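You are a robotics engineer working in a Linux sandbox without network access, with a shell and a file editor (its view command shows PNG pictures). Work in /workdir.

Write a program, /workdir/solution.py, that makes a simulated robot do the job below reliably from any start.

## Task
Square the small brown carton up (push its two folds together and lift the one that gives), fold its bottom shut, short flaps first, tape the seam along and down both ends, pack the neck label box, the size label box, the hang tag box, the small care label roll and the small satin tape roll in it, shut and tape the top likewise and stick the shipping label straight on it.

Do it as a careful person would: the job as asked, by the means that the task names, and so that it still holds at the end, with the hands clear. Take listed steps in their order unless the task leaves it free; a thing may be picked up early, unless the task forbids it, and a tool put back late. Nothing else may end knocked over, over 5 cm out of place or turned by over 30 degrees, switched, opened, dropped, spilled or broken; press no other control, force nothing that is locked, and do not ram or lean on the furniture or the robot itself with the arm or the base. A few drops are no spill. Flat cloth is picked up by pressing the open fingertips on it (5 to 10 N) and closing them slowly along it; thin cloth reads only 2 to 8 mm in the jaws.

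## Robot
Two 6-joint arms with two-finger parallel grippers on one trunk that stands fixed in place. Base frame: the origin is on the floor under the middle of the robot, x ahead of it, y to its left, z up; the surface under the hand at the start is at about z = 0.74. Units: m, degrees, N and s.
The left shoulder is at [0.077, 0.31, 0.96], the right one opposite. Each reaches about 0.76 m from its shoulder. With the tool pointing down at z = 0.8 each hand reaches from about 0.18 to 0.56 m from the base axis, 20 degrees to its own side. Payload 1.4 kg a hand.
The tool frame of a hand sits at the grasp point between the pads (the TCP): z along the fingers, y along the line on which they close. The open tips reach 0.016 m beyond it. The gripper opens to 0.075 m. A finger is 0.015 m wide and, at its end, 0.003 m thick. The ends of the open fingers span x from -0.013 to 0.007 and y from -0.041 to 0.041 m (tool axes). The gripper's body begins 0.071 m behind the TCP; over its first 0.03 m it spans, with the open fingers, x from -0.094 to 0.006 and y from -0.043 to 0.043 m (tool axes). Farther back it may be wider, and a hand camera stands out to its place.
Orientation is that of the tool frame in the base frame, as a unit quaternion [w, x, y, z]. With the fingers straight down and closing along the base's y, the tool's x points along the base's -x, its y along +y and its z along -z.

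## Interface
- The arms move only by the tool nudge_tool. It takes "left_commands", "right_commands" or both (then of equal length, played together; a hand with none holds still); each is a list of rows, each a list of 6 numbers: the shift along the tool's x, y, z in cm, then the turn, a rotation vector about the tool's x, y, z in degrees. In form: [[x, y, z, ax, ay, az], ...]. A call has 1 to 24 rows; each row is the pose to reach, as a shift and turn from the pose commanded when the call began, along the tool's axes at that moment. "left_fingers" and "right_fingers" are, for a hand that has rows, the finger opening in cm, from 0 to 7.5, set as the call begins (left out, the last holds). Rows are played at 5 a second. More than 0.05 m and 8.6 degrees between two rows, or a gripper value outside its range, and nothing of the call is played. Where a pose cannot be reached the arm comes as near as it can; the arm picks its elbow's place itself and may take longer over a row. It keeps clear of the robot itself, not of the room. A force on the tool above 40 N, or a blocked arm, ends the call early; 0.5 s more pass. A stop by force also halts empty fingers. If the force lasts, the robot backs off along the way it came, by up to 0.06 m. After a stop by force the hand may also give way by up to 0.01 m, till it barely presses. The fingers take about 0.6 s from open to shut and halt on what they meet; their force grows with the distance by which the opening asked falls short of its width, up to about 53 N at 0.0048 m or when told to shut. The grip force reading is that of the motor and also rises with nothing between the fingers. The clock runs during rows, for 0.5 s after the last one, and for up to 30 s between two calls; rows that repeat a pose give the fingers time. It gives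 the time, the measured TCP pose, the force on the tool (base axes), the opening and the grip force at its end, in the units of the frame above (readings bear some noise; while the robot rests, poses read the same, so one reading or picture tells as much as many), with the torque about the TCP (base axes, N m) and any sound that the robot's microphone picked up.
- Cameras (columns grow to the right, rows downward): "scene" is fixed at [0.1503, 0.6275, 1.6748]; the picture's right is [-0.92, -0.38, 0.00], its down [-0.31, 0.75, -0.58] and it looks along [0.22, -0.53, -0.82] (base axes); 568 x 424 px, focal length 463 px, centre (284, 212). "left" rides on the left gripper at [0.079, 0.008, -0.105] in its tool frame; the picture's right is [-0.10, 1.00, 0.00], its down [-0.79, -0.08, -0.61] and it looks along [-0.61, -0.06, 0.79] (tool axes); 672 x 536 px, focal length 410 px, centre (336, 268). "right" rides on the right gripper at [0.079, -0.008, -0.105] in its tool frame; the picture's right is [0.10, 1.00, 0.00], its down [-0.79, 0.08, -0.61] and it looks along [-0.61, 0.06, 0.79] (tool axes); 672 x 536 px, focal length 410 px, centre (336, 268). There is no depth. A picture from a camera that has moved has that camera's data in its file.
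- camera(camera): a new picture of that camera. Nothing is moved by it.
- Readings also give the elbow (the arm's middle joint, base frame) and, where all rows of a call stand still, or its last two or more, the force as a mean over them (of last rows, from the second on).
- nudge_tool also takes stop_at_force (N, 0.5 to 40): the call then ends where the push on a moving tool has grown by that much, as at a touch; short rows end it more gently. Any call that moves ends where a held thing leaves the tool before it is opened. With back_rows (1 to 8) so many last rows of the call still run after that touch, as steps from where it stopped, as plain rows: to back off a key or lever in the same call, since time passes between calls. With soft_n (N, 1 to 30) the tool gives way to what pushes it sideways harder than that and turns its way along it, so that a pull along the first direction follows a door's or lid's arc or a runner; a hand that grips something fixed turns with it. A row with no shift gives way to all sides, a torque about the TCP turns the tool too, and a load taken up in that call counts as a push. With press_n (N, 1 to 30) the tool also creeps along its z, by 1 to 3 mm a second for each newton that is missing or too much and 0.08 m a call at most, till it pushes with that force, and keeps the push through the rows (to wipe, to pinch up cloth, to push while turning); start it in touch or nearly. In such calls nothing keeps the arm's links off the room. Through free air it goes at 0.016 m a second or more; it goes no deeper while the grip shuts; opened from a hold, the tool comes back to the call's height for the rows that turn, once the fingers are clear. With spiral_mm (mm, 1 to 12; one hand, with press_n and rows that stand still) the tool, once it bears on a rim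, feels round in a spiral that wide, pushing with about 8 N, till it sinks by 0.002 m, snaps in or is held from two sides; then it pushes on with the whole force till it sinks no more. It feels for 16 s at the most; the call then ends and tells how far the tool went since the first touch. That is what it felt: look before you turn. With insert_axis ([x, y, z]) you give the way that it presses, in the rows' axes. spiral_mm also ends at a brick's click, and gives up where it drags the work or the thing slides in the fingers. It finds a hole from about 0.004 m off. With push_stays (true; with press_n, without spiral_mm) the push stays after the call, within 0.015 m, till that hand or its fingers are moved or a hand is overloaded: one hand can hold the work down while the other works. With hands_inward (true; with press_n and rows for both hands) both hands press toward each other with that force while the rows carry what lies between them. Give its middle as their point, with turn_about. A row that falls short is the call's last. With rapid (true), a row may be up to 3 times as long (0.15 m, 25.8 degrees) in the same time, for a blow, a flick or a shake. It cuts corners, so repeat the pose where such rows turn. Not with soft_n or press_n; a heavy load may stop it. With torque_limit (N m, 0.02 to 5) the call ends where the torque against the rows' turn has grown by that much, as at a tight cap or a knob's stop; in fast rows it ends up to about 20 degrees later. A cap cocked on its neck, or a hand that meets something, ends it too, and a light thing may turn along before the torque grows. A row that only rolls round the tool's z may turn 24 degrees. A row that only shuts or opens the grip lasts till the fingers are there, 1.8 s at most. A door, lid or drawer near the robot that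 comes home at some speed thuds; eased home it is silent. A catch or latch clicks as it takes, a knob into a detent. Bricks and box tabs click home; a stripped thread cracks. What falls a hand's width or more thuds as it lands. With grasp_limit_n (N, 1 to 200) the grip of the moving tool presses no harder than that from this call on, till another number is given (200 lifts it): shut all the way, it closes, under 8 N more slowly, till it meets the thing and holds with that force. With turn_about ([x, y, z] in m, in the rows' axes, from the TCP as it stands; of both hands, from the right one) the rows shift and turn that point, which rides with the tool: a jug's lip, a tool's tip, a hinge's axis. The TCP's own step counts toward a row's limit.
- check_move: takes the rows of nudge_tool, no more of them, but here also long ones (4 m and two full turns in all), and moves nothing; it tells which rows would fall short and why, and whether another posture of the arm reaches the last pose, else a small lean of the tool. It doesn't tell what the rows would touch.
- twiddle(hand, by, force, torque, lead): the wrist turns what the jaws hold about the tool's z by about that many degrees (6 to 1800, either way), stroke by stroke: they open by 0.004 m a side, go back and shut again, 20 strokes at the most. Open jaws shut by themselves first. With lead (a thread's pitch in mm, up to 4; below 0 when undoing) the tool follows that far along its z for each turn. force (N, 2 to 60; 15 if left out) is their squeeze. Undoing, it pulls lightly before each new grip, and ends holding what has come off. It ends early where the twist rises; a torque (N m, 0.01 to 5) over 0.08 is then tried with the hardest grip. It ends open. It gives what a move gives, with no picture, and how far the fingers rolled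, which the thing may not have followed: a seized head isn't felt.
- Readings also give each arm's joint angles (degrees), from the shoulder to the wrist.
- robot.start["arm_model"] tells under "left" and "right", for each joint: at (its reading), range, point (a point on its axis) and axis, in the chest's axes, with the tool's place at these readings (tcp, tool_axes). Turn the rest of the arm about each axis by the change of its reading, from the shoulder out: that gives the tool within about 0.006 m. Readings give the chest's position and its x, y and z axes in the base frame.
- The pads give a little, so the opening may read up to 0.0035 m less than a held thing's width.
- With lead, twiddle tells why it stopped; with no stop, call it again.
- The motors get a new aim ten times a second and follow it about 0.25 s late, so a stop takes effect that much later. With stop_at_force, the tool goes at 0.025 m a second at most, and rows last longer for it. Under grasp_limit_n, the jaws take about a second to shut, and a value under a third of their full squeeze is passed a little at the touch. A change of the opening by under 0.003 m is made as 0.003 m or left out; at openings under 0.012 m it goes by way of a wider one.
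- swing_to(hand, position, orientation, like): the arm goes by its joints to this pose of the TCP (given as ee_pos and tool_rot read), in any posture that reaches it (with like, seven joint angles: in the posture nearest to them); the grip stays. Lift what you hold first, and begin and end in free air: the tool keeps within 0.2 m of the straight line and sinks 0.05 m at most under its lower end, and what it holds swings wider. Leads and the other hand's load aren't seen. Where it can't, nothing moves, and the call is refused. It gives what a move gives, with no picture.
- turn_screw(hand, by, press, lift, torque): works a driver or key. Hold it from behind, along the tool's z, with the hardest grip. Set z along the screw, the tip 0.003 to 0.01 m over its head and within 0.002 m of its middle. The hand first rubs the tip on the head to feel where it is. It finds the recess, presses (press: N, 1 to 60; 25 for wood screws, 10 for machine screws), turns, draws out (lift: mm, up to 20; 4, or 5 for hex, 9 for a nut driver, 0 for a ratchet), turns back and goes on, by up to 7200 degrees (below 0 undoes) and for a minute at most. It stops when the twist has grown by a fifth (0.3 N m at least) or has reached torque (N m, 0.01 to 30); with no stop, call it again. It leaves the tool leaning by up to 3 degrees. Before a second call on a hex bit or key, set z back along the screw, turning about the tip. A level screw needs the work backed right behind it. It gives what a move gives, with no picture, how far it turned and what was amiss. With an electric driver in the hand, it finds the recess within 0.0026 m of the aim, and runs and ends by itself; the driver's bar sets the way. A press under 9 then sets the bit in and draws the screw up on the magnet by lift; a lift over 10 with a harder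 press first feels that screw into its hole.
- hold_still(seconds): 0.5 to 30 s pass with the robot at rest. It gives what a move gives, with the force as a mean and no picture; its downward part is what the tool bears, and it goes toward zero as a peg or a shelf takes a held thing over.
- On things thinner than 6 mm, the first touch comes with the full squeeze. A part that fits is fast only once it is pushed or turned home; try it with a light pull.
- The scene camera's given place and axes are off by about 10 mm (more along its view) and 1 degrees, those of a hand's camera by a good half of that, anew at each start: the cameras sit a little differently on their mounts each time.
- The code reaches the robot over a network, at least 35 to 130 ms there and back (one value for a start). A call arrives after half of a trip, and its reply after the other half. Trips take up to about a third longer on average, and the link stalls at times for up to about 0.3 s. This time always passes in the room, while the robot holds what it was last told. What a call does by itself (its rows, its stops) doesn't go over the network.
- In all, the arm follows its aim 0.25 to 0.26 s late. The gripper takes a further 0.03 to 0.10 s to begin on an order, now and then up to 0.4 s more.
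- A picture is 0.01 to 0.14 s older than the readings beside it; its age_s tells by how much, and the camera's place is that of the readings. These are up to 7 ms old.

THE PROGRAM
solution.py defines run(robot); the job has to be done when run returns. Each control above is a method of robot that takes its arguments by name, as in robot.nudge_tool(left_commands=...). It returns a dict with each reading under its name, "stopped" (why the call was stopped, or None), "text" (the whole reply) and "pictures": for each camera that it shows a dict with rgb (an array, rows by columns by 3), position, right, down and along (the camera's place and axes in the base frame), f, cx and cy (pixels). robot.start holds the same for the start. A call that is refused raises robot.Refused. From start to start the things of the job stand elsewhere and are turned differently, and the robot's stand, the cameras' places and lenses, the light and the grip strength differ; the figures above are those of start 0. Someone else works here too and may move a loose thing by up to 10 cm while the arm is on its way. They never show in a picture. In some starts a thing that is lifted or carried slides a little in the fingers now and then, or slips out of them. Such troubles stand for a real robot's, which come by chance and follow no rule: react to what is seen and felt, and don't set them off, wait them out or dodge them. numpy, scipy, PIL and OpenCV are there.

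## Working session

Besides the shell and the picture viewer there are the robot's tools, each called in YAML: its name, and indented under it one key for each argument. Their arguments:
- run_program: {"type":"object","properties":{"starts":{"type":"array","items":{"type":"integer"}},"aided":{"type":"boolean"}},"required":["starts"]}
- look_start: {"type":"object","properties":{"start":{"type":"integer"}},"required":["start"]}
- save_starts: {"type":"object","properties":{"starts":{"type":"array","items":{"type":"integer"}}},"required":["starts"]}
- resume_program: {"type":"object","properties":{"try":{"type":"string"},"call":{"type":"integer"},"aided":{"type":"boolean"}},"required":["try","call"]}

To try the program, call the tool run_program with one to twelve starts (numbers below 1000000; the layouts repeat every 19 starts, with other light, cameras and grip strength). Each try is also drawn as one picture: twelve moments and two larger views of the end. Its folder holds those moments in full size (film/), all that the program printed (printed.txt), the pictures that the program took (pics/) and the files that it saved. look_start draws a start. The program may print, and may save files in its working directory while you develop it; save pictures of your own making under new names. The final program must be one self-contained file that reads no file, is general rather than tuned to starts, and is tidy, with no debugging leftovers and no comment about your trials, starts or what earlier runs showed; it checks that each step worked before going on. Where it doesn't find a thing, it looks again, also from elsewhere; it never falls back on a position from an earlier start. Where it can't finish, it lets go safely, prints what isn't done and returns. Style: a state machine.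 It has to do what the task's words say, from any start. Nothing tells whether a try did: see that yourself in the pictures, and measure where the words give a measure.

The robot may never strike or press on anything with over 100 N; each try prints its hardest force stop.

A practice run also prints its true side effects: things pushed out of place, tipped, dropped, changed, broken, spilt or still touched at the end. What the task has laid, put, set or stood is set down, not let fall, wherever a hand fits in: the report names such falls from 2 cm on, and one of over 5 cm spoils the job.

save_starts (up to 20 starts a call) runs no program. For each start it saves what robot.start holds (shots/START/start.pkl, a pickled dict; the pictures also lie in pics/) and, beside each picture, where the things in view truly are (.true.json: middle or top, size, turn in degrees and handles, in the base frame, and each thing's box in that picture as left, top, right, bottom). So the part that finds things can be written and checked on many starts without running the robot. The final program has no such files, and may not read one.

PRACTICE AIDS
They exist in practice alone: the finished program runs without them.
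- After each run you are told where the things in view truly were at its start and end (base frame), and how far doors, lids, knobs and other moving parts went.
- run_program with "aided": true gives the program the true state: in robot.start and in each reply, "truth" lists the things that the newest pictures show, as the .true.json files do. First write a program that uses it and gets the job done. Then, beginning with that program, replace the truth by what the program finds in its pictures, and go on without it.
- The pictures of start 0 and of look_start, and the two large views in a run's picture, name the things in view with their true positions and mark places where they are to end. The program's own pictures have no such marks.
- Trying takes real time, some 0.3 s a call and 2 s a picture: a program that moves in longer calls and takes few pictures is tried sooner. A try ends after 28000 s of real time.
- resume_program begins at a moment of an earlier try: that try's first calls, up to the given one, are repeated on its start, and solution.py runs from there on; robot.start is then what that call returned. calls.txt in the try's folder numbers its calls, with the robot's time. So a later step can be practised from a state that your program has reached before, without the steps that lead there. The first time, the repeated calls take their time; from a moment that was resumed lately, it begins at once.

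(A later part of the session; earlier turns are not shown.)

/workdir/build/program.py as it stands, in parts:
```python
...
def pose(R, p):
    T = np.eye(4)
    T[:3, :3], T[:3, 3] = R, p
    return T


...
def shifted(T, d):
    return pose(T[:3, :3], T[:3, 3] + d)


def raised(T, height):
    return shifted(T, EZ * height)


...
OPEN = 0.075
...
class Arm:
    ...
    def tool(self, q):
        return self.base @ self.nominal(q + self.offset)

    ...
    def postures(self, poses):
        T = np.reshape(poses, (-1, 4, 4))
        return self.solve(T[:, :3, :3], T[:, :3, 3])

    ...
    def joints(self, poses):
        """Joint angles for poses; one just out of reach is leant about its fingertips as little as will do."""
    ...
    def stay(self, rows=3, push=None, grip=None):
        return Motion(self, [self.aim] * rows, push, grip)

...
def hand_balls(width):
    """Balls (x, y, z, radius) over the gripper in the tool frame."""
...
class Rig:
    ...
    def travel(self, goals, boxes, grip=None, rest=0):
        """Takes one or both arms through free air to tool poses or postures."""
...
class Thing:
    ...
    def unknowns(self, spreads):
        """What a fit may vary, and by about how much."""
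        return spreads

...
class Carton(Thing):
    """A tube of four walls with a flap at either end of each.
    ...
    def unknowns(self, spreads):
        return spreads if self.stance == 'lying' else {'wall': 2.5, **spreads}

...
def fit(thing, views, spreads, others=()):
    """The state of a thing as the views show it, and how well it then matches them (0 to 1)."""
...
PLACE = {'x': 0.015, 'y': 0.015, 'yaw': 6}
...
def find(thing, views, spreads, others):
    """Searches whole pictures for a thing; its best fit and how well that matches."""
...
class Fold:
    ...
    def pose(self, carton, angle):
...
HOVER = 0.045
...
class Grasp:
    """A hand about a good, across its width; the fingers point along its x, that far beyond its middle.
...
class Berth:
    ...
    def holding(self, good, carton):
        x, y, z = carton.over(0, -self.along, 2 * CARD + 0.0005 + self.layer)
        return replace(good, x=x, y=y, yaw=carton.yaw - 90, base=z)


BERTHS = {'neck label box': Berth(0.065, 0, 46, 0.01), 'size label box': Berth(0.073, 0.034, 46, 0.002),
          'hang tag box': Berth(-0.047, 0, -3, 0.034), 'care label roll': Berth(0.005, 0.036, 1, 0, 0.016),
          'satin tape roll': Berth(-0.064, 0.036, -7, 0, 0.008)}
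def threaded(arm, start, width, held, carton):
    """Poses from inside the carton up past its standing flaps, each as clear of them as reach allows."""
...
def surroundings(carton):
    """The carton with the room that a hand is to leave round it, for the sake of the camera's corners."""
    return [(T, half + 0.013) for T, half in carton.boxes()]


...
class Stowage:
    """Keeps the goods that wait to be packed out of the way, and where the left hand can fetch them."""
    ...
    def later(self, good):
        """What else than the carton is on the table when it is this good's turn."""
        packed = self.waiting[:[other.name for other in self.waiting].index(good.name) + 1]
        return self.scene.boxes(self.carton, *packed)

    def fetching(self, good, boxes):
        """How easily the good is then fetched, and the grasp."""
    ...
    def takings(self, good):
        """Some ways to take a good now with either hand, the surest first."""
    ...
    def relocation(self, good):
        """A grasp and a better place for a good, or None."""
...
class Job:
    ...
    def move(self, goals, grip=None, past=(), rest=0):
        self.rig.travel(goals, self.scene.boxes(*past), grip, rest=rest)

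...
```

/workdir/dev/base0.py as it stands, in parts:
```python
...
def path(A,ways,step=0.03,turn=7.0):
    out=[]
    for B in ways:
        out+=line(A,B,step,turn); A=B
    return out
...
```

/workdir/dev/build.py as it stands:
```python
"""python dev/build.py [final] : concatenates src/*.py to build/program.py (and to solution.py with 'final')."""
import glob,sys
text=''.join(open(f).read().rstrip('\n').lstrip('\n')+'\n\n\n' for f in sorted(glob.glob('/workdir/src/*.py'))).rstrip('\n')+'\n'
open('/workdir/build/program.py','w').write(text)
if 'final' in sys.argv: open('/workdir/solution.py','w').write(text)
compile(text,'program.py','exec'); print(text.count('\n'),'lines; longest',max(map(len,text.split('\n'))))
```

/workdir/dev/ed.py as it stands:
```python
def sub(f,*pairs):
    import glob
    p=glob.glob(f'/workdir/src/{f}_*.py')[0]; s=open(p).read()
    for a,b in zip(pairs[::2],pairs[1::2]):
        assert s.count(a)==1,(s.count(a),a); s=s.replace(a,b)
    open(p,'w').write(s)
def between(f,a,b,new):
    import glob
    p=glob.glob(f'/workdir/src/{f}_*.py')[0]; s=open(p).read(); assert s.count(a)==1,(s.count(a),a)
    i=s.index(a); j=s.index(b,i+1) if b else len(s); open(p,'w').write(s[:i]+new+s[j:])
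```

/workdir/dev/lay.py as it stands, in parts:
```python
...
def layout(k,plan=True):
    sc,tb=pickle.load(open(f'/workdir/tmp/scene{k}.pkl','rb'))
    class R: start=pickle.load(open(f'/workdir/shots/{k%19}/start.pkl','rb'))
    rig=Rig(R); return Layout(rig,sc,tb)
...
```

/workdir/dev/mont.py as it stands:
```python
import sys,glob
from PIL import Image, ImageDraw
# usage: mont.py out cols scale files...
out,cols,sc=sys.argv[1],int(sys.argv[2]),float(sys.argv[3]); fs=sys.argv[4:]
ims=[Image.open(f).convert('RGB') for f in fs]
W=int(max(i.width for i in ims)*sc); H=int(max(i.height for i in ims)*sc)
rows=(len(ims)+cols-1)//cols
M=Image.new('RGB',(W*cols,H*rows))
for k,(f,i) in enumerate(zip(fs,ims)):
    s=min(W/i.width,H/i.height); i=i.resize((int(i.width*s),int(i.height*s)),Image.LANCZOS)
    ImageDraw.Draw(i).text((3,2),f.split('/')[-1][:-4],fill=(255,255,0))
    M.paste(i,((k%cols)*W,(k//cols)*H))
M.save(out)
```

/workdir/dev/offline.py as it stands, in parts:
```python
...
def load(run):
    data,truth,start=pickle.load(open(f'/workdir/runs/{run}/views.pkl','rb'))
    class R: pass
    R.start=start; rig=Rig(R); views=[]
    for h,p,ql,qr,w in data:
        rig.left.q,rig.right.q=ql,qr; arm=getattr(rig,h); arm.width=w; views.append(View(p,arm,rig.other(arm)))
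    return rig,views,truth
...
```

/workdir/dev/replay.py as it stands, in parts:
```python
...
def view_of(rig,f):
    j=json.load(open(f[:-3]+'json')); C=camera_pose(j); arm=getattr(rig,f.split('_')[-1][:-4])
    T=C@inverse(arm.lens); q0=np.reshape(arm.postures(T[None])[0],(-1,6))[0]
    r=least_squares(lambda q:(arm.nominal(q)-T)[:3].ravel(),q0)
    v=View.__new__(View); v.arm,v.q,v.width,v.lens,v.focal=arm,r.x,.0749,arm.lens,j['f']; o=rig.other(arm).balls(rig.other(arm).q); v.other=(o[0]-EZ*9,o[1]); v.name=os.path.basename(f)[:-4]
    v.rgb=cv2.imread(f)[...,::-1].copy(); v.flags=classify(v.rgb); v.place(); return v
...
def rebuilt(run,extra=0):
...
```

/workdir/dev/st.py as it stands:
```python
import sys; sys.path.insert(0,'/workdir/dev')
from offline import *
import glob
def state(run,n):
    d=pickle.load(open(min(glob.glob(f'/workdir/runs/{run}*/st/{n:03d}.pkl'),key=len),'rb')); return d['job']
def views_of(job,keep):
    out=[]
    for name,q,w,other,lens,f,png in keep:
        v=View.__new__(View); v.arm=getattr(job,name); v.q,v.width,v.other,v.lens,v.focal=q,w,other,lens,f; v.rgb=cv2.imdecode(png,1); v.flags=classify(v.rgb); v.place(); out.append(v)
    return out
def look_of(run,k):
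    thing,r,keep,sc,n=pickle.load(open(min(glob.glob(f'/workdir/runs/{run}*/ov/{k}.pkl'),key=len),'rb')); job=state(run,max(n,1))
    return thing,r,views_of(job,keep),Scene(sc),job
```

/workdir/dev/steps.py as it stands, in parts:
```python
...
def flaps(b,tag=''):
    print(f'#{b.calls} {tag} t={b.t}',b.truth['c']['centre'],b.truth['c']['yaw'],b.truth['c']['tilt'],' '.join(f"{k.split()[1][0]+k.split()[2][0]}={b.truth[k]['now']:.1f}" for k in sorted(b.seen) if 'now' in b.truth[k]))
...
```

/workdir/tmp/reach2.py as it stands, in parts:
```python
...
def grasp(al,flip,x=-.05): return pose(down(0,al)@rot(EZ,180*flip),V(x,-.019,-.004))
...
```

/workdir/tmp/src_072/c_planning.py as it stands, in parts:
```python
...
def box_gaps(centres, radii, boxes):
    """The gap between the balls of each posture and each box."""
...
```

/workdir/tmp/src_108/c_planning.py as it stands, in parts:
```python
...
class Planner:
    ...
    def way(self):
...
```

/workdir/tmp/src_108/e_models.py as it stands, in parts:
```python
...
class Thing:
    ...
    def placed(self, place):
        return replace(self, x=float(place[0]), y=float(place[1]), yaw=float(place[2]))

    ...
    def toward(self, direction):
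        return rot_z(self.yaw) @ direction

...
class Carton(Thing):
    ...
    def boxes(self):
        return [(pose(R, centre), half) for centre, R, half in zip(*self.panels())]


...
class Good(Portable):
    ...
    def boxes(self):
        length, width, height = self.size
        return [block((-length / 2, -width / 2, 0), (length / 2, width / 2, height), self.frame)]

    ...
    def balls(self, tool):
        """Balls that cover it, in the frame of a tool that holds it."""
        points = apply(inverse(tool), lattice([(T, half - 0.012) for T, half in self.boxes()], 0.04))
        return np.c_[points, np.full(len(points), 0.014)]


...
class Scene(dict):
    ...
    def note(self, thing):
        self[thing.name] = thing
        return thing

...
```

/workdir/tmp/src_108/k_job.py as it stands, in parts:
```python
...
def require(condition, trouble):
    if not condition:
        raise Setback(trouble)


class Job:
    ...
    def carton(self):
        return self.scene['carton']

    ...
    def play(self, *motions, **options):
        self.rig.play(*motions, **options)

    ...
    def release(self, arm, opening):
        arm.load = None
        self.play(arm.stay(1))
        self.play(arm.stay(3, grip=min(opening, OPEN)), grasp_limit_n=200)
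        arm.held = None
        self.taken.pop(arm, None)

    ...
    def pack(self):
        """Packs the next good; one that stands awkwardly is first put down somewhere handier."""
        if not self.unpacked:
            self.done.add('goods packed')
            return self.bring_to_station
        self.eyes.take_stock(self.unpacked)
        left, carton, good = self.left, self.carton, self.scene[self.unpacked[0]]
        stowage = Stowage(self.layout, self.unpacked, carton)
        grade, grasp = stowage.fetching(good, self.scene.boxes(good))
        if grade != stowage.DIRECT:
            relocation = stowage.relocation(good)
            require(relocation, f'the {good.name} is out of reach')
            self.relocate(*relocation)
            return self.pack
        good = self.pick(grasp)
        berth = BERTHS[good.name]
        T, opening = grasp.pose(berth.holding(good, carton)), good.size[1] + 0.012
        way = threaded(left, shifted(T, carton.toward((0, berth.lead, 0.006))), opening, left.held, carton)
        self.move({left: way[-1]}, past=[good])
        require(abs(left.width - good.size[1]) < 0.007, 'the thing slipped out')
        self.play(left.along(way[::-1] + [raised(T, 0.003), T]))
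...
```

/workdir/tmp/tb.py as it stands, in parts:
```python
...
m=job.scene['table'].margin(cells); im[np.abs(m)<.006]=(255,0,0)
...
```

View /workdir/tmp/m.png

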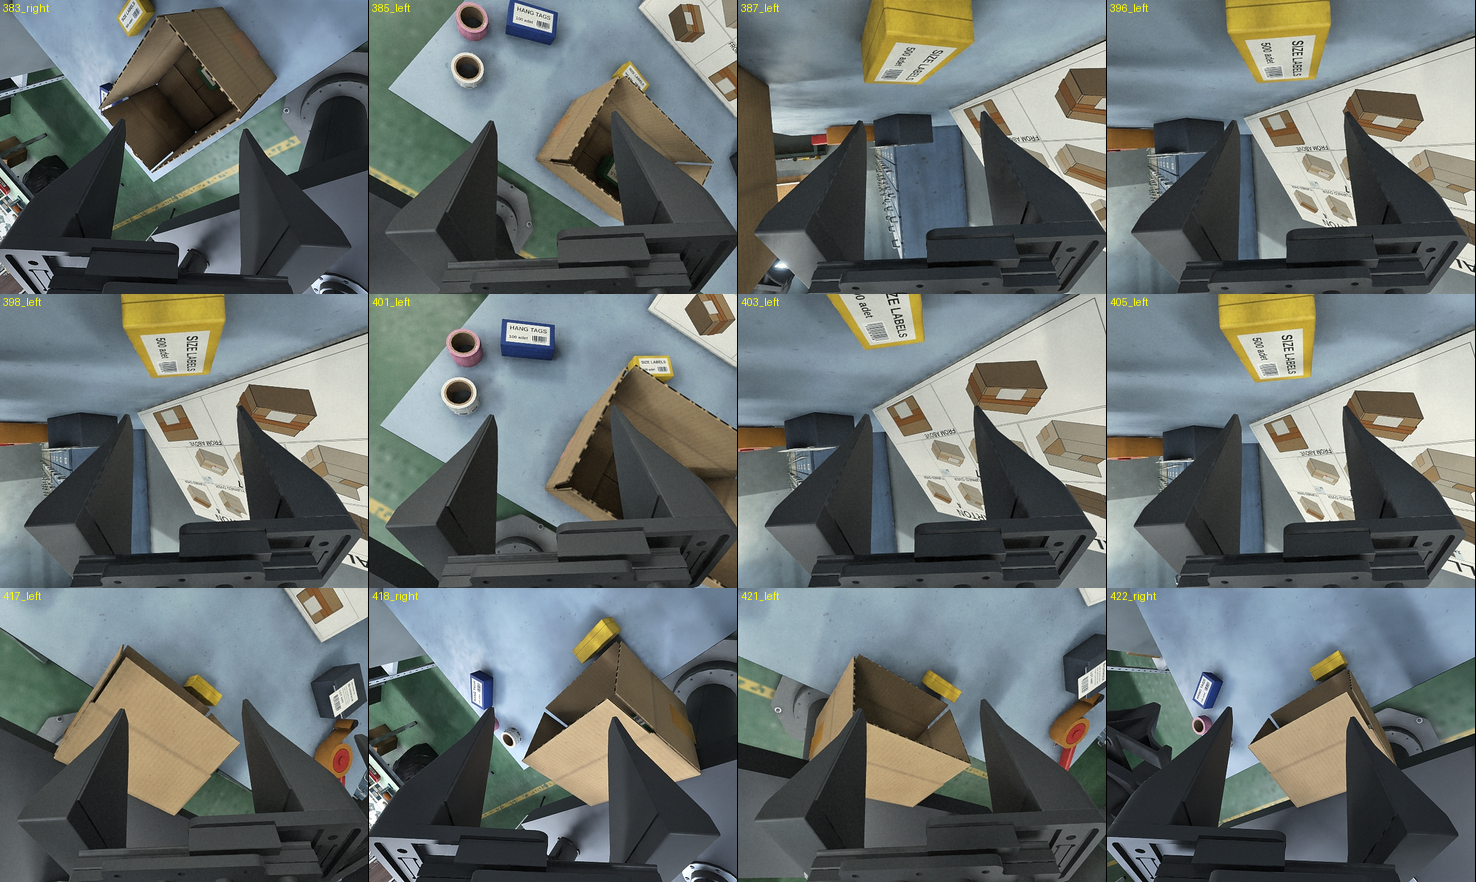

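```bash
cd /workdir; ln -s 138 shots/157; ln -s 136 shots/155; ln -s 134 shots/153
cat > tmp/h157.py <<'EOF'
import sys; sys.path.insert(0,'/workdir/dev')
from replay import *
np.set_printoptions(precision=3,suppress=True)
run='108_start157'
job,views=rebuilt(run); pickle.dump(job,open(f'tmp/job_{run}.pkl','wb'))
V=lambda n: view_of(job.rig,f'runs/{run}/pics/{n}.png')
c=Carton(.40,.01,0,'upright',90)
for names in (('363_left','364_right'),('382_left','383_right'),('385_left',),('401_left',)):
    vs=[V(n) for n in names]
    f,q=find(c,vs,{},[]); print(names,f.place,round(q,2),fit(c,vs,c.unknowns(PLACE),[]),flush=True)
g=job.scene['size label box']
for n in ('385_left','387_left','396_left','398_left','401_left','403_left','405_left'):
    v=V(n); f,q=find(g,[v],{},[]); print(n,f.place,round(q,2),v.arm.tool(v.q)[:3,3],v.q,flush=True)
EOF
(timeout 200 python tmp/h157.py > tmp/h157.txt 2>&1 &)
cat > tmp/cl.py <<'EOF'
import sys,glob,os
run,a,b=sys.argv[1],int(sys.argv[2]),int(sys.argv[3])
pics=[os.path.basename(f)[:-4] for f in sorted(glob.glob(f'runs/{run}/pics/*.png')) if not os.path.basename(f).startswith('000')]
L=[l.split() for l in open(f'runs/{run}/calls.txt') if l[0].isdigit()]
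print(len(pics),sum(l[3]=='camera' for l in L))
k=0;t=0;out=[]
for l in L:
    s=f'{l[0]}:{l[3][:5]} {float(l[1])-t:.1f}'; t=float(l[1])
    if l[3]=='camera': s='['+pics[min(k,len(pics)-1)]+']'; k+=1
    out.append((k,s))
ia=next(i for i,p in enumerate(pics) if int(p[:3])>=a); ib=next(i for i,p in enumerate(pics) if int(p[:3])>=b)
print(', '.join(s for k,s in out if ia<k<=ib+1))
EOF
python tmp/cl.py 108_start155 470 525; python tmp/cl.py 108_start157 363 418; P=runs/108_start155/pics;  python dev/mont.py tmp/m.png 4 0.5 $P/{482_left,493_left,494_right,496_left,497_right,499_left,519_left,520_right}.png; sleep 45; cat tmp/h157.txt
```

```text
231 231
[477_left], 427:nudge 5.0, [479_left], [480_right], 430:nudge 5.1, [482_left], 432:nudge 1.4, 433:nudge 3.0, 434:nudge 1.5, 435:nudge 4.9, 436:nudge 3.0, 437:nudge 0.7, 438:nudge 1.8, 439:nudge 2.7, 440:nudge 3.3, [493_left], [494_right], 443:nudge 2.6, [496_left], [497_right], 446:nudge 4.2, [499_left], 448:nudge 1.5, 449:nudge 3.2, 450:nudge 1.6, 451:nudge 3.6, 452:nudge 3.3, 453:nudge 0.8, 454:nudge 1.4, 455:swing 0.8, 456:swing 0.8, 457:nudge 15.9, 458:nudge 1.6, 459:nudge 0.7, 460:nudge 1.2, 461:nudge 1.6, 462:nudge 1.2, 463:nudge 1.2, 464:nudge 1.2, 465:nudge 4.0, [519_left], [520_right], 468:nudge 2.4, [522_left], [523_right], 471:nudge 2.2, [525_left], 473:nudge 2.3
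127 127
[363_left], [364_right], 320:nudge 1.8, [366_left], 322:nudge 2.4, [368_left], 324:nudge 5.6, 325:nudge 0.8, [371_left], 327:nudge 1.4, 328:nudge 3.4, 329:nudge 1.6, 330:nudge 4.9, 331:nudge 4.0, 332:nudge 0.8, 333:nudge 1.4, 334:nudge 3.1, 335:nudge 4.7, [382_left], [383_right], 338:nudge 1.9, [385_left], 340:nudge 5.9, [387_left], 342:nudge 1.7, 343:nudge 3.9, 344:nudge 1.6, 345:nudge 1.4, 346:nudge 1.6, 347:nudge 0.8, 348:nudge 1.4, 349:nudge 1.6, [396_left], 351:hold_ 1.1, [398_left], 353:nudge 5.9, [401_left], 355:nudge 5.7, [403_left], 357:hold_ 1.2, [405_left], 359:nudge 1.5, 360:nudge 3.0, 361:nudge 1.7, 362:nudge 3.4, 363:nudge 3.1, 364:nudge 2.2, 365:nudge 2.7, 366:nudge 0.8, 367:nudge 1.4, 368:nudge 2.6, 369:nudge 4.7, [417_left], [418_right], 372:nudge 2.7
board [ 0.768 -0.102 -3.978] q0.95
tape gun [  0.479  -0.61  -10.438] q0.79
shipping label [  0.624  -0.417 -28.456] q0.93
neck label box [ 0.512  0.092 72.375] q0.92
size label box [  0.604   0.03  -99.863] q0.94
hang tag box [0.54  0.237 0.9  ] q0.83
satin tape roll [0.367 0.181 0.   ] q0.80
care label roll [0.405 0.088 0.   ] q0.88
carton [ 0.446 -0.138 14.637] feeder [  0.624  -0.417 -28.456] table [ 0.63 -0.2  -1.5 ]
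blank [ 0.42  0.01 -3.  ] stood [ 0.41  0.   -3.  ] bottom [ 0.43  0.   43.  ] spit [0.41 0.01 0.  ] top [ 0.43 -0.02 43.  ] parked [ 0.475 -0.6   40.137]
('363_left', '364_right') [ 0.4    0.006 -3.515] 0.92 (Carton(x=0.39993276645896725, y=0.005739618902998385, yaw=-3.5234401593108986, stance='upright', wall=92.50589391702782, near=0.0, right=0.0, far=0.0, left=0.0), np.float64(0.9292929292929293))
('382_left', '383_right') [ 0.401  0.008 -3.569] 0.91 (Carton(x=0.4011210771261131, y=0.007929045804923021, yaw=-3.5523817107418463, stance='upright', wall=92.03050074602137, near=0.0, right=0.0, far=0.0, left=0.0), np.float64(0.9037900874635568))
('385_left',) [ 0.403  0.009 -3.751] 0.9 (Carton(x=0.40266088737979194, y=0.00910678813443596, yaw=-3.7673507613374575, stance='upright', wall=92.12757503105912, near=0.0, right=0.0, far=0.0, left=0.0), np.float64(0.896969696969697))
('401_left',) [ 0.403  0.009 -3.846] 0.89 (Carton(x=0.4035373760192331, y=0.009324254770042993, yaw=-3.940242477552326, stance='upright', wall=91.9407104883936, near=0.0, right=0.0, far=0.0, left=0.0), np.float64(0.8709677419354839))
385_left [ 0.605  0.031 79.886] 0.5 [0.315 0.19  1.067] [ 49.017 -19.812 119.188  62.199 128.063 -93.21 ]
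387_left [  0.606   0.029 -99.426] 0.91 [0.609 0.035 0.815] [ 16.478  69.217  44.989  35.485  49.553 -43.33 ]
396_left [  0.637   0.044 -56.031] 0.9 [0.638 0.045 0.816] [ 17.366  66.32   51.944  21.434  63.97  -23.452]
398_left [  0.637   0.044 -56.06 ] 0.9 [0.637 0.045 0.816] [ 17.366  66.294  51.909  21.772  63.972 -23.48 ]
401_left [  0.637   0.047 -55.69 ] 0.59 [0.347 0.156 1.   ] [ 52.502  -3.701 127.403  42.536 140.188 -97.975]
403_left [  0.613   0.078 -68.993] 0.35 [0.645 0.048 0.822] [ 17.42   72.749  35.391  35.898  65.121 -27.539]
405_left [  0.639   0.044 -55.999] 0.9 [0.642 0.049 0.818] [ 17.401  72.634  36.222  35.833  65.093 -27.54 ]
```

View /workdir/tmp/m.png

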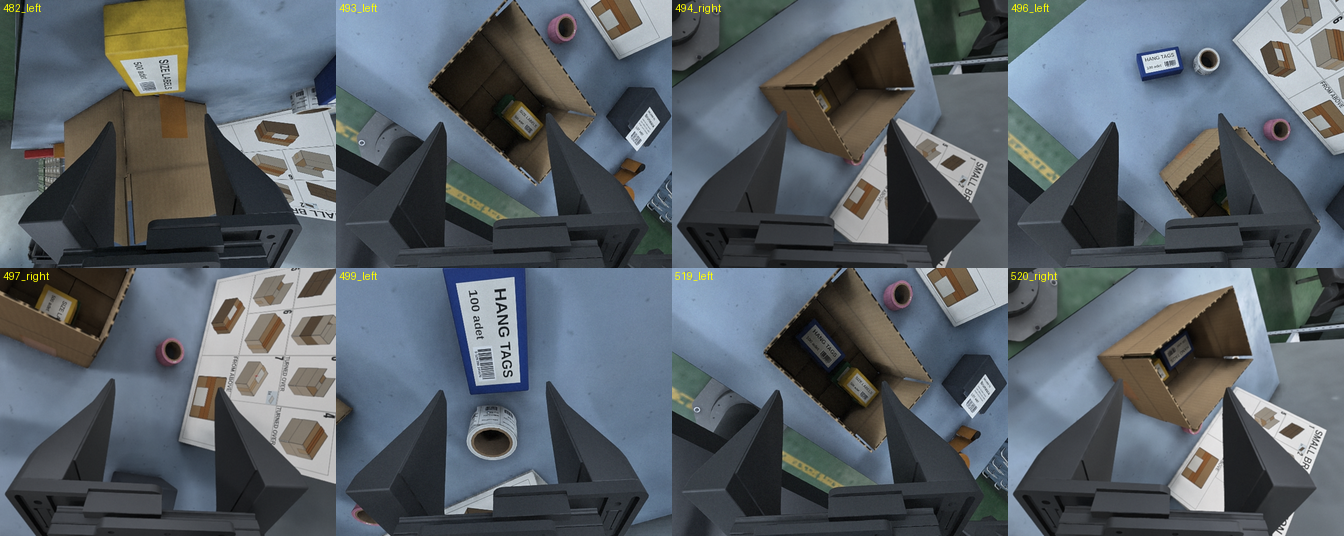

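```bash
cd /workdir; cat > tmp/h157b.py <<'EOF'
import sys; sys.path.insert(0,'/workdir/dev')
from replay import *
np.set_printoptions(precision=3,suppress=True,linewidth=170)
job=pickle.load(open('tmp/job_108_start157.pkl','rb')); sc=job.scene; left=job.left
c=sc.note(Carton(.401,.008,-3.55,'upright',92)); del sc['neck label box']
g=sc.note(sc['size label box'].placed((.639,.044,-56))); sc.note(sc['hang tag box'].placed((.55,.28,-61))); sc.note(sc['care label roll'].placed((.39,.32,0))); sc.note(sc['satin tape roll'].placed((.41,.4,0)))
berth=BERTHS[g.name]; grasp=Grasp(left,g,berth.pitch,berth.offset); T0=grasp.pose(g)
def gaps(Q,w):
    C,r=left.balls(Q,w); out=[]
    for cc in C:
        d=np.array([box_gaps(cc[k][None,None],r[k],c.boxes()).min() for k in range(len(r))]); out.append((round(d.min()*1000),int(d.argmin()),cc[d.argmin()]))
    return out
print(len(hand_balls(0.)),left.balls(left.q)[1][-22:])
print('pick',gaps(left.postures([raised(T0,HOVER),T0])[0],.067))
left.held=g.balls(T0); left.width=.045
left.aim=left.q=left.joints(raised(T0,.05))[0]; job.right.aim=job.right.q=job.right.rest
T=grasp.pose(berth.holding(g,c)); way=threaded(left,shifted(T,c.toward((0,berth.lead,.006))),.057,left.held,c)
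got=[]; job.rig.play=lambda *m,**o: got.append(m[0].rows)
job.rig.table=sc['table']
for _ in range(2):
    job.move({left:way[-1]},past=[g]); Q=np.vstack([left.aim,got[-1]])
    for q,gp in zip(Q,gaps(Q,.045)): print(q.round(),left.tool(q)[:3,3],gp)
    print()
    break
print([ (w[:3,3],gp[:2]) for w,gp in zip(way[::3],gaps(left.joints(way[::3]),.045))])
EOF
timeout 100 python tmp/h157b.py; sed -n 67,150p src/c_planning.py; grep -n "def sight" -A14 src/h_eyes.py; grep -n "def balls" -A8 src/e_models.py
```

```text
49 [0.031 0.031 0.011 0.011 0.011 0.011 0.021 0.032 0.032 0.033 0.042 0.042 0.041 0.041 0.041 0.041 0.041 0.041 0.045 0.045 0.045 0.045]
pick [(66, 48, array([0.556, 0.166, 0.837])), (32, 52, array([0.539, 0.123, 0.97 ]))]
def finely(way, step=0.012):
    out = [way[0]]
    for a, b in zip(way, way[1:]):
        out += steps(a, b, np.abs(b - a).max() * step / (np.linalg.norm((b - a) * JOINT_REACH) + 1e-9) + 1e-9)
    return np.array(out)


class Planner:
    """Finds a way in joint space that keeps off the boxes and the other arm, by two random trees.

    If a table is given, what the hand holds is kept over it.
    """

    def __init__(self, arm, end, width, boxes, other, margin, table):
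        self.arm, self.start, self.end, self.width, self.boxes, self.other = arm, arm.aim, end, width, boxes, other
        self.table = table if arm.held is not None else None
        self.margins = margin * np.r_[1, [0.6] * len(TRUNK), [1] * len(boxes[len(FIXTURES):]), 0.6, 1, 1]
        self.end_gaps, self.end_centres = self.gaps(np.array([self.start, end]))
        self.random = np.random.default_rng(1)

    def gaps(self, Q):
        body = Body(self.arm, Q, self.width)
        inside = np.ones(len(Q))
        if self.table:
            held = body.true[0][:, len(hand_balls(0.0)):][:, :len(self.arm.held)]
            inside = self.table.margin(held.mean(1)) / 2
        return np.c_[body.gaps(self.boxes, self.other), inside], body.true[0]

    def free(self, a, b):
        """The full margin is asked for only as the way gets clear of its two ends."""
        gaps, centres = self.gaps(finely([a, b]))
        away = np.linalg.norm(centres[:, None] - self.end_centres, axis=3).max(2)
        allowed = (self.end_gaps - 0.003 + 8 * self.margins * away[:, :, None]).min(1)
        return np.all(gaps >= np.minimum(self.margins, allowed))

    def grow(self, tree, q, limit):
        nodes, parents = tree
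        i = int(np.argmin(np.linalg.norm((np.array(nodes) - q) * JOINT_REACH, axis=1)))
        for _ in range(limit):
            length = np.linalg.norm((q - nodes[i]) * JOINT_REACH)
            new = q if length < 0.06 else nodes[i] + (q - nodes[i]) * 0.06 / length
            if not self.free(nodes[i], new):
                return False
            nodes.append(new)
            parents.append(i)
            i = len(nodes) - 1
            if new is q:
                break
        return True

    def way(self):
        if self.free(self.start, self.end):
            return [self.start, self.end]
        spread = vec(35, 45, 45, 50, 45, 60)
        low = np.maximum(JOINT_LOW + vec(3, 3, 26, 3, 3, 3), np.minimum(self.start, self.end) - spread)
        high = np.minimum(JOINT_HIGH - 3, np.maximum(self.start, self.end) + spread)
        trees = [([self.start], [-1]), ([self.end], [-1])]
        for k in range(1200):
            one, other = trees[k % 2], trees[1 - k % 2]
            if self.grow(one, self.random.uniform(low, high), 2) and self.grow(other, one[0][-1], 99):
                return self.shortened(self.branch(trees[0])[::-1] + self.branch(trees[1])[1:])
        return None

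    @staticmethod
    def branch(tree):
        i, out = len(tree[0]) - 1, []
        while i >= 0:
            out.append(tree[0][i])
            i = tree[1][i]
        return out

    def shortened(self, way):
        for _ in range(40):
            i, j = sorted(self.random.uniform(0, len(way) - 1, 2))
            if int(i) < int(j):
                a, b = (way[int(t)] + (way[int(t) + 1] - way[int(t)]) * (t % 1) for t in (i, j))
                if self.free(a, b):
                    way = way[:int(i) + 1] + [a, b] + way[int(j) + 1:]
        return way


def paced(arm, way):
    """Joint rows along a way, as far apart as a row allows and slower at the end."""
    Q = finely(way, 0.004)
207:    def sight(self, thing, arms, otherwise=(), **spreads):
208-        """A thing that is expected in that state, or else in others, or None; spreads name what may differ."""
209-        views = []
210-        self.scene.note(thing)
211-        for further in (0.0, 0.08):
212-            views += self.inspect(thing, arms, [], further, views)
213-            found = views and self.match([thing, *otherwise], views, {**PLACE, **spreads})
214-            if found:
215-                return found
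216-        return None
217-
218-    def look(self, thing, arms, otherwise=(), **spreads):
219-        """Like sight, but a thing that is not where it was is searched for."""
220-        found = self.sight(thing, arms, otherwise, **spreads)
221-        if not found and isinstance(thing, Carton):
205:    def balls(self, tool):
206-        """Balls that cover it, in the frame of a tool that holds it."""
207-        points = apply(inverse(tool), lattice([(T, half - 0.012) for T, half in self.boxes()], 0.04))
208-        return np.c_[points, np.full(len(points), 0.014)]
209-
210-
211-class PrintedRoll(Good):
212-    """A roll whose own colour is too like the table's; it is known by the mouth of its card core."""
213-Traceback (most recent call last):
  File "/workdir/tmp/h157b.py", line 21, in <module>
    job.move({left:way[-1]},past=[g]); Q=np.vstack([left.aim,got[-1]])
    ~~~~~~~~^^^^^^^^^^^^^^^^^^^^^^^^^
  File "/workdir/build/program.py", line 2447, in move
    self.rig.travel(goals, self.scene.boxes(*past), grip, rest=rest)
    ~~~~~~~~~~~~~~~^^^^^^^^^^^^^^^^^^^^^^^^^^^^^^^^^^^^^^^^^^^^^^^^^
  File "/workdir/build/program.py", line 647, in travel
    rows = self.ways(order, goals, widths, FIXTURES + boxes, care)
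  File "/workdir/build/program.py", line 655, in ways
    bodies, rows = {arm: at_rest(arm) for arm in self.arms}, {}
                         ~~~~~~~^^^^^
  File "/workdir/build/program.py", line 413, in at_rest
    return Body(arm, arm.aim, pushes=[arm.push])
  File "/workdir/build/program.py", line 401, in __init__
    self.arm, self.width, self.true = arm, width, arm.balls(Q, width, held)
                                                  ~~~~~~~~~^^^^^^^^^^^^^^^^
  File "/workdir/build/program.py", line 360, in balls
    centres, radii = self.cover(np.atleast_2d(Q) + self.offset, width, self.held, held)
                                ~~~~~~~~~~~~~~~~~^~~~~~~~~~~~~
ValueError: operands could not be broadcast together with shapes (4,4) (6,) 
```

```bash
cd /workdir; sed -i 's/job.right.aim=job.right.q=job.right.rest/job.right.aim=job.right.q=job.right.joints(job.right.rest)[0]/' tmp/h157b.py; timeout 100 python tmp/h157b.py; sed -n 148,170p src/c_planning.py; sed -n 165,180p src/b_arm.py
```

```text
49 [0.031 0.031 0.011 0.011 0.011 0.011 0.021 0.032 0.032 0.033 0.042 0.042 0.041 0.041 0.041 0.041 0.041 0.041 0.045 0.045 0.045 0.045]
pick [(66, 48, array([0.556, 0.166, 0.837])), (32, 52, array([0.539, 0.123, 0.97 ]))]
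[ 18.  73.  35.  38.  65. -28.] [0.638 0.046 0.817] (66, 48, array([0.556, 0.166, 0.842]))
[ 18.  65.  42.  39.  66. -26.] [0.625 0.052 0.853] (56, 48, array([0.539, 0.169, 0.881]))
[ 18.  58.  48.  41.  68. -23.] [0.607 0.06  0.888] (45, 48, array([0.518, 0.173, 0.918]))
[ 18.  50.  55.  43.  69. -21.] [0.586 0.069 0.92 ] (51, 48, array([0.493, 0.179, 0.953]))
[ 18.  42.  61.  45.  70. -19.] [0.561 0.08  0.95 ] (41, 49, array([0.536, 0.089, 0.937]))
[ 19.  37.  65.  46.  69. -20.] [0.534 0.069 0.966] (29, 49, array([0.509, 0.08 , 0.955]))
[ 23.  35.  67.  48.  66. -23.] [0.505 0.042 0.974] (29, 49, array([0.482, 0.056, 0.962]))
[ 26.  33.  69.  50.  63. -26.] [0.474 0.017 0.982] (33, 55, array([0.483, 0.02 , 0.967]))
[ 28.  33.  67.  54.  63. -31.] [0.457 0.002 0.981] (30, 59, array([ 0.475, -0.02 ,  0.963]))
[ 31.  34.  66.  57.  62. -37.] [ 0.44  -0.012  0.979] (31, 59, array([ 0.455, -0.035,  0.961]))
[ 34.  34.  64.  60.  62. -42.] [ 0.422 -0.025  0.978] (41, 59, array([ 0.435, -0.049,  0.959]))
[ 36.  35.  63.  64.  62. -47.] [ 0.405 -0.037  0.977] (44, 57, array([ 0.394, -0.062,  0.958]))
[ 37.  35.  62.  65.  62. -50.] [ 0.398 -0.042  0.976] (40, 59, array([ 0.407, -0.067,  0.957]))

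[(array([ 0.397, -0.057,  0.814]), (3, 59)), (array([ 0.398, -0.047,  0.868]), (13, 48)), (array([ 0.398, -0.047,  0.922]), (16, 60)), (array([ 0.398, -0.042,  0.976]), (40, 59))]
def paced(arm, way):
    """Joint rows along a way, as far apart as a row allows and slower at the end."""
    Q = finely(way, 0.004)
    R, p = arm.chain(Q)[:2]
    turns = deg(np.arccos(np.clip((np.einsum('nij,nij->n', R[1:], R[:-1]) - 1) / 2, -1, 1)))
    strides = np.max([np.linalg.norm(np.diff(p, axis=0), axis=1) / 0.042, turns / 7.6,
                      np.abs(np.diff(Q, axis=0)).max(1) / 9], 0)
    t = np.r_[0, np.cumsum(strides + 1e-9)]
    count = math.ceil(t[-1] + 0.6)
    times = np.minimum(np.arange(1, count + 1) / (count - 0.6), 1) * t[-1]
    return list(np.column_stack([np.interp(times, t, Q[:, j]) for j in range(6)]))


def padded(rows, count):
    return list(rows) + [rows[-1]] * (count - len(rows))

        return Motion(self, [self.aim] * rows, push, grip)

    def cover(self, Q, width=None, *loads):
        """Centres and radii of balls over the hand, its loads and the links of the uncalibrated arm."""
        R, p, (shoulder, elbow, knuckle, wrist), (across, below) = self.chain(Q)
        hand = hand_balls(round(self.width if width is None else width, 3))
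        hand = np.vstack([hand, *(load for load in loads if load is not None)])
        back = np.cross(unit(knuckle - elbow), across)
        links = [(wrist - below * t, 0.032) for t in (0.045, 0.075)] + [((knuckle + wrist) / 2 - 0.038 * below, 0.033)]
        links += [(knuckle + across * t, 0.042) for t in (-0.012, 0.012)]
        links += [(elbow + (knuckle - elbow) * t + back * (0.04 - 0.018 * t), 0.041) for t in np.linspace(0, 0.85, 6)]
        links += [(shoulder + (elbow - shoulder) * t, 0.045) for t in (0.45, 0.65, 0.85, 1)]
        centres = np.concatenate([np.einsum('nij,kj->nki', R, hand[:, :3]) + p[:, None],
                                  np.stack([centre for centre, _ in links], 1)], 1)
        return centres, np.r_[hand[:, 3], [radius for _, radius in links]]
```

```bash
cd /workdir; python - <<'EOF'
import sys; sys.path.insert(0,'/workdir/dev')
from ed import *
sub('k','''        self.rig.travel(goals, self.scene.boxes(*past), grip, rest=rest)
''','''        """Goes through free air; a good, which may sag in the fingers, is carried well above the standing flaps."""
        boxes = self.scene.boxes(*past)
        if any(isinstance(thing, Good) for thing in past) and self.carton.stance == 'upright':
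            boxes += [(raised(T, 0.015), half) for T, half in surroundings(self.carton)]
        self.rig.travel(goals, boxes, grip, rest=rest)
''',
'''        arm.load = None
        self.play(arm.stay(1))
        self.play(arm.stay(3, grip=min(opening, OPEN)), grasp_limit_n=200)
''','''        """Opens the fingers, which they do even if the arm cannot keep to its pose."""
        arm.load = None
        with contextlib.suppress(Setback):
            self.play(arm.stay(1))
        with contextlib.suppress(Setback):
            self.play(arm.stay(3, grip=min(opening, OPEN)), grasp_limit_n=200)
        require(arm.width > min(opening, OPEN) - 0.01, 'the fingers did not open')
''',
'''        """Packs the next good; one that stands awkwardly is first put down somewhere handier."""''',
'''        """Packs the next good; if it stands awkwardly, it or one that hinders is first put somewhere handier."""''',
'''            relocation = stowage.relocation(good)
            require(relocation, f'the {good.name} is out of reach')
''','''            relocation = next(filter(None, map(stowage.relocation, stowage.waiting)), None)
            require(relocation, f'the {good.name} is out of reach')
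''')
EOF
grep -n "self.release(" src/k_job.py; python dev/build.py
cat > tmp/h153.py <<'EOF'
import sys,time; sys.path.insert(0,'/workdir/dev')
from replay import *
np.set_printoptions(precision=3,suppress=True)
run='108_start153'
if os.path.exists(f'tmp/job_{run}.pkl'): job=pickle.load(open(f'tmp/job_{run}.pkl','rb'))
else:
    job,views=rebuilt(run); pickle.dump(job,open(f'tmp/job_{run}.pkl','wb'))
sc=job.scene; V=lambda n: view_of(job.rig,f'runs/{run}/pics/{n}.png')
del sc['neck label box'],sc['size label box']; job.unpacked=job.unpacked[2:]
c=sc.note(Carton(.385,.01,-2,'upright',92)); sc.note(job.layout.parked)
for n,p in (('hang tag box',(.72,-.164,26)),('care label roll',(.606,-.164,0)),('satin tape roll',(.585,-.216,0))):
    g=sc.note(sc[n].placed(p)); f,q=fit(g,[V('409_right'),V('412_right'),V('420_right')],g.unknowns(PLACE),[]); print(n,f.place,q)
    if q>.6: sc.note(f)
for k in range(8):
    t=time.time(); st=Stowage(job.layout,job.unpacked,c); good=st.waiting[0]
    print([(g.name,st.fetching(g,st.later(g))[0],len(st.takings(g))) for g in st.waiting])
    if st.fetching(good,sc.boxes(good))[0]==0: print('packed',good.name); del sc[job.unpacked.pop(0)]
    else:
        r=next(filter(None,map(st.relocation,st.waiting)),None)
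        if not r: print('stuck'); break
        print(r[0].arm.name,r[0].good.name,r[0].good.place,r[0].pitch,r[0].skew,r[0].offset,'->',r[1].place,round(time.time()-t,1)); sc.note(r[1])
    if not job.unpacked: break
EOF
(timeout 200 python tmp/h157b.py > tmp/a.txt 2>&1 & timeout 250 python tmp/h153.py > tmp/b.txt 2>&1; wait); cat tmp/a.txt tmp/b.txt
```

```text
131:        self.release(arm, width + 0.024)
209:        self.release(arm, thing.thickness + 0.025)
360:        self.release(right, 0.06)
615:        self.release(left, opening)
645:        self.release(right, 0.015)
3059 lines; longest 120
49 [0.031 0.031 0.011 0.011 0.011 0.011 0.021 0.032 0.032 0.033 0.042 0.042 0.041 0.041 0.041 0.041 0.041 0.041 0.045 0.045 0.045 0.045]
pick [(66, 48, array([0.556, 0.166, 0.837])), (32, 52, array([0.539, 0.123, 0.97 ]))]
[ 18.  73.  35.  38.  65. -28.] [0.638 0.046 0.817] (66, 48, array([0.556, 0.166, 0.842]))
[ 17.  66.  41.  39.  67. -28.] [0.635 0.061 0.854] (70, 48, array([0.549, 0.178, 0.88 ]))
[ 16.  59.  46.  40.  69. -28.] [0.627 0.076 0.892] (69, 48, array([0.537, 0.19 , 0.92 ]))
[ 16.  51.  52.  42.  71. -28.] [0.614 0.092 0.928] (78, 17, array([0.563, 0.091, 0.968]))
[ 15.  43.  58.  43.  73. -29.] [0.597 0.11  0.962] (79, 49, array([0.575, 0.122, 0.947]))
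[ 15.  36.  63.  44.  76. -29.] [0.576 0.128 0.993] (79, 49, array([0.553, 0.14 , 0.978]))
[ 16.  31.  68.  47.  76. -28.] [0.546 0.119 1.004] (68, 49, array([0.524, 0.132, 0.99 ]))
[ 20.  28.  70.  50.  75. -26.] [0.511 0.095 1.005] (59, 53, array([0.504, 0.089, 0.989]))
[ 23.  25.  73.  53.  73. -24.] [0.474 0.075 1.005] (54, 57, array([0.481, 0.048, 0.987]))
[ 26.  22.  76.  56.  72. -22.] [0.436 0.058 1.007] (56, 59, array([0.457, 0.043, 0.986]))
[ 29.  23.  75.  58.  70. -24.] [0.419 0.039 1.005] (62, 59, array([0.439, 0.022, 0.984]))
[ 31.  26.  72.  60.  68. -30.] [0.413 0.019 1.002] (63, 59, array([ 0.431, -0.001,  0.981]))
[ 33.  28.  68.  62.  66. -35.] [ 0.406 -0.002  0.998] (65, 59, array([ 0.421, -0.023,  0.978]))
[ 35.  31.  66.  64.  64. -41.] [ 0.402 -0.02   0.991] (64, 59, array([ 0.414, -0.043,  0.971]))
[ 37.  34.  63.  65.  62. -47.] [ 0.398 -0.037  0.982] (48, 59, array([ 0.408, -0.061,  0.963]))
[ 37.  35.  62.  65.  62. -50.] [ 0.398 -0.042  0.976] (40, 59, array([ 0.407, -0.067,  0.957]))

[(array([ 0.397, -0.057,  0.814]), (3, 59)), (array([ 0.398, -0.047,  0.868]), (13, 48)), (array([ 0.398, -0.047,  0.922]), (16, 60)), (array([ 0.398, -0.042,  0.976]), (40, 59))]
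board [  0.506  -0.371 -41.754] q0.91
tape gun [ 0.45 -0.5   0.  ] q0.00
shipping label [  0.194  -0.53  -65.535] q0.83
neck label box [ 0.316  0.028 42.535] q0.81
size label box [0.42  0.106 8.785] q0.88
hang tag box [ 0.432 -0.309  1.457] q0.87
satin tape roll [ 0.511 -0.234  0.   ] q0.90
care label roll [ 0.554 -0.101  0.   ] q0.85
carton [  0.259  -0.191 -25.656] feeder [  0.194  -0.53  -65.535] table [  0.31  -0.36 -45.  ]
blank [ 0.42  0.03 -3.  ] stood [0.39 0.02 5.  ] bottom [ 0.41 -0.02 43.  ] spit [0.39 0.01 0.  ] top [ 0.43 -0.02 43.  ] parked [ 0.425 -0.525 44.349]
hang tag box [ 0.724 -0.162 25.774] 0.9101123595505618
care label roll [ 0.606 -0.161  0.   ] 0.8857142857142857
satin tape roll [ 0.587 -0.214  0.   ] 0.8135593220338984
[('hang tag box', 3, 0), ('care label roll', 2, 5), ('satin tape roll', 2, 6)]
right care label roll [ 0.606 -0.161 44.231] 40 0.0 0.0 -> [ 0.56  -0.08  63.749] 8.4
[('hang tag box', 3, 0), ('care label roll', 1, 7), ('satin tape roll', 2, 8)]
left care label roll [  0.56   -0.08  -67.235] 40 0.0 0.0 -> [  0.54    0.14  -58.435] 3.3
[('hang tag box', 3, 0), ('care label roll', 0, 8), ('satin tape roll', 2, 8)]
right satin tape roll [ 0.587 -0.214  9.323] 25 0.0 0.0 -> [ 0.56  -0.08  23.749] 14.7
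[('hang tag box', 2, 6), ('care label roll', 0, 8), ('satin tape roll', 1, 9)]
right hang tag box [ 0.724 -0.162 25.774] 54 0 0.0 -> [  0.44   -0.2   -22.765] 6.9
[('hang tag box', 1, 16), ('care label roll', 0, 8), ('satin tape roll', 1, 7)]
right hang tag box [  0.44   -0.2   -22.765] 10 0 0.0 -> [ 0.32  -0.2   -2.526] 2.4
[('hang tag box', 0, 16), ('care label roll', 0, 8), ('satin tape roll', 1, 9)]
packed hang tag box
[('care label roll', 0, 8), ('satin tape roll', 1, 9)]
packed care label roll
[('satin tape roll', 1, 9)]
left satin tape roll [  0.56   -0.08  -67.235] 40 0.0 0.0 -> [  0.54    0.14  -58.435] 3.5
```

```bash
cd /workdir; python - <<'EOF'
import sys; sys.path.insert(0,'/workdir/dev')
from ed import *
sub('k','''        arm.load = None
        with contextlib.suppress(Setback):
            self.play(arm.stay(1))
''','''        width, arm.load = arm.width, None
        with contextlib.suppress(Setback):
            self.play(arm.stay(1))
''','''        require(arm.width > min(opening, OPEN) - 0.01, 'the fingers did not open')
''','''        require(arm.width > min(width + 0.002, opening - 0.01), 'the fingers did not open')
''')
EOF
python dev/build.py; (timeout 200 python dev/dry3.py 1 -q > tmp/d1.txt 2>&1 & (python tmp/ends2.py '108_start1*' ; timeout 200 python dev/dry3.py 5 -q) > tmp/d2.txt 2>&1; wait); cat tmp/d1.txt tmp/d2.txt; cat tmp/ends2.py | head -30
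```

```text
3059 lines; longest 120
1 blank [ 0.42  0.01 -3.  ] bottom [ 0.41  0.   43.  ] spit [0.39 0.01 0.  ] top [ 0.43 -0.02 43.  ] gun [ -0.012  -0.623 -58.089] -> [ -0.025  -0.625 -28.657]
there is no better place for the satin tape roll yet
1 time 961 calls 403 pics 106 done 6
5 blank [ 0.42  0.01 -3.  ] bottom [ 0.41  0.   43.  ] spit [0.41 0.01 0.  ] top [ 0.43 -0.02 43.  ] gun [  0.483  -0.609 -12.786] -> [ 0.45  -0.625 36.194]
5 time 864 calls 373 pics 91 done 6
import sys,os,json,glob,cv2,numpy as np
rows=[]; W,H=200,133
for d in [d for a in sys.argv[1:] for d in sorted(glob.glob(f'/workdir/runs/{a}'))]:
    fs=[]
    for f in sorted(glob.glob(d+'/pics/*_[lr]*.png'),key=lambda f:int(os.path.basename(f).split('_')[0]))[35:]:
        j=json.load(open(f[:-4]+'.json')); 
        if fs and np.allclose(fs[-1][1]['position'],j['position'],atol=.01): fs.pop()
        fs.append((f,j))
    ups=[i for i,(f,j) in enumerate(fs) if j['along'][2]>0 and 'right' in f]
    ups=[i for i,k in zip(ups,ups[1:]+[9999]) if k-i>22]; got=[]
    for i in ups[:2]:
        rest=[f for f,_ in fs[i+1:]]; k=[n for n,f in enumerate(rest) if 'left' in f]
        rest=rest[k[0]:] if k else []
        l=[f for f in rest if 'left' in f]; r=[f for f in rest if 'right' in f]; got+=[l[2],r[2]] if len(l)>2 and len(r)>2 else [None,None]
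        if len(got)==2: got.insert(0,l[0] if l else None)
    got+=[None]*(5-len(got))+[[f for f,_ in fs if 'left' in f][-1]]
    row=[]
    for f in got:
        im=np.zeros((H,W,3),np.uint8) if f is None else cv2.resize(cv2.imread(f)[:400,36:636],(W,H),interpolation=cv2.INTER_AREA)
        if f: cv2.putText(im,d[-3:]+' '+os.path.basename(f)[:-4],(2,12),0,.42,(0,255,255),1)
        row.append(im)
    rows.append(np.hstack(row))
cv2.imwrite('/workdir/tmp/m.png',np.vstack(rows))
```

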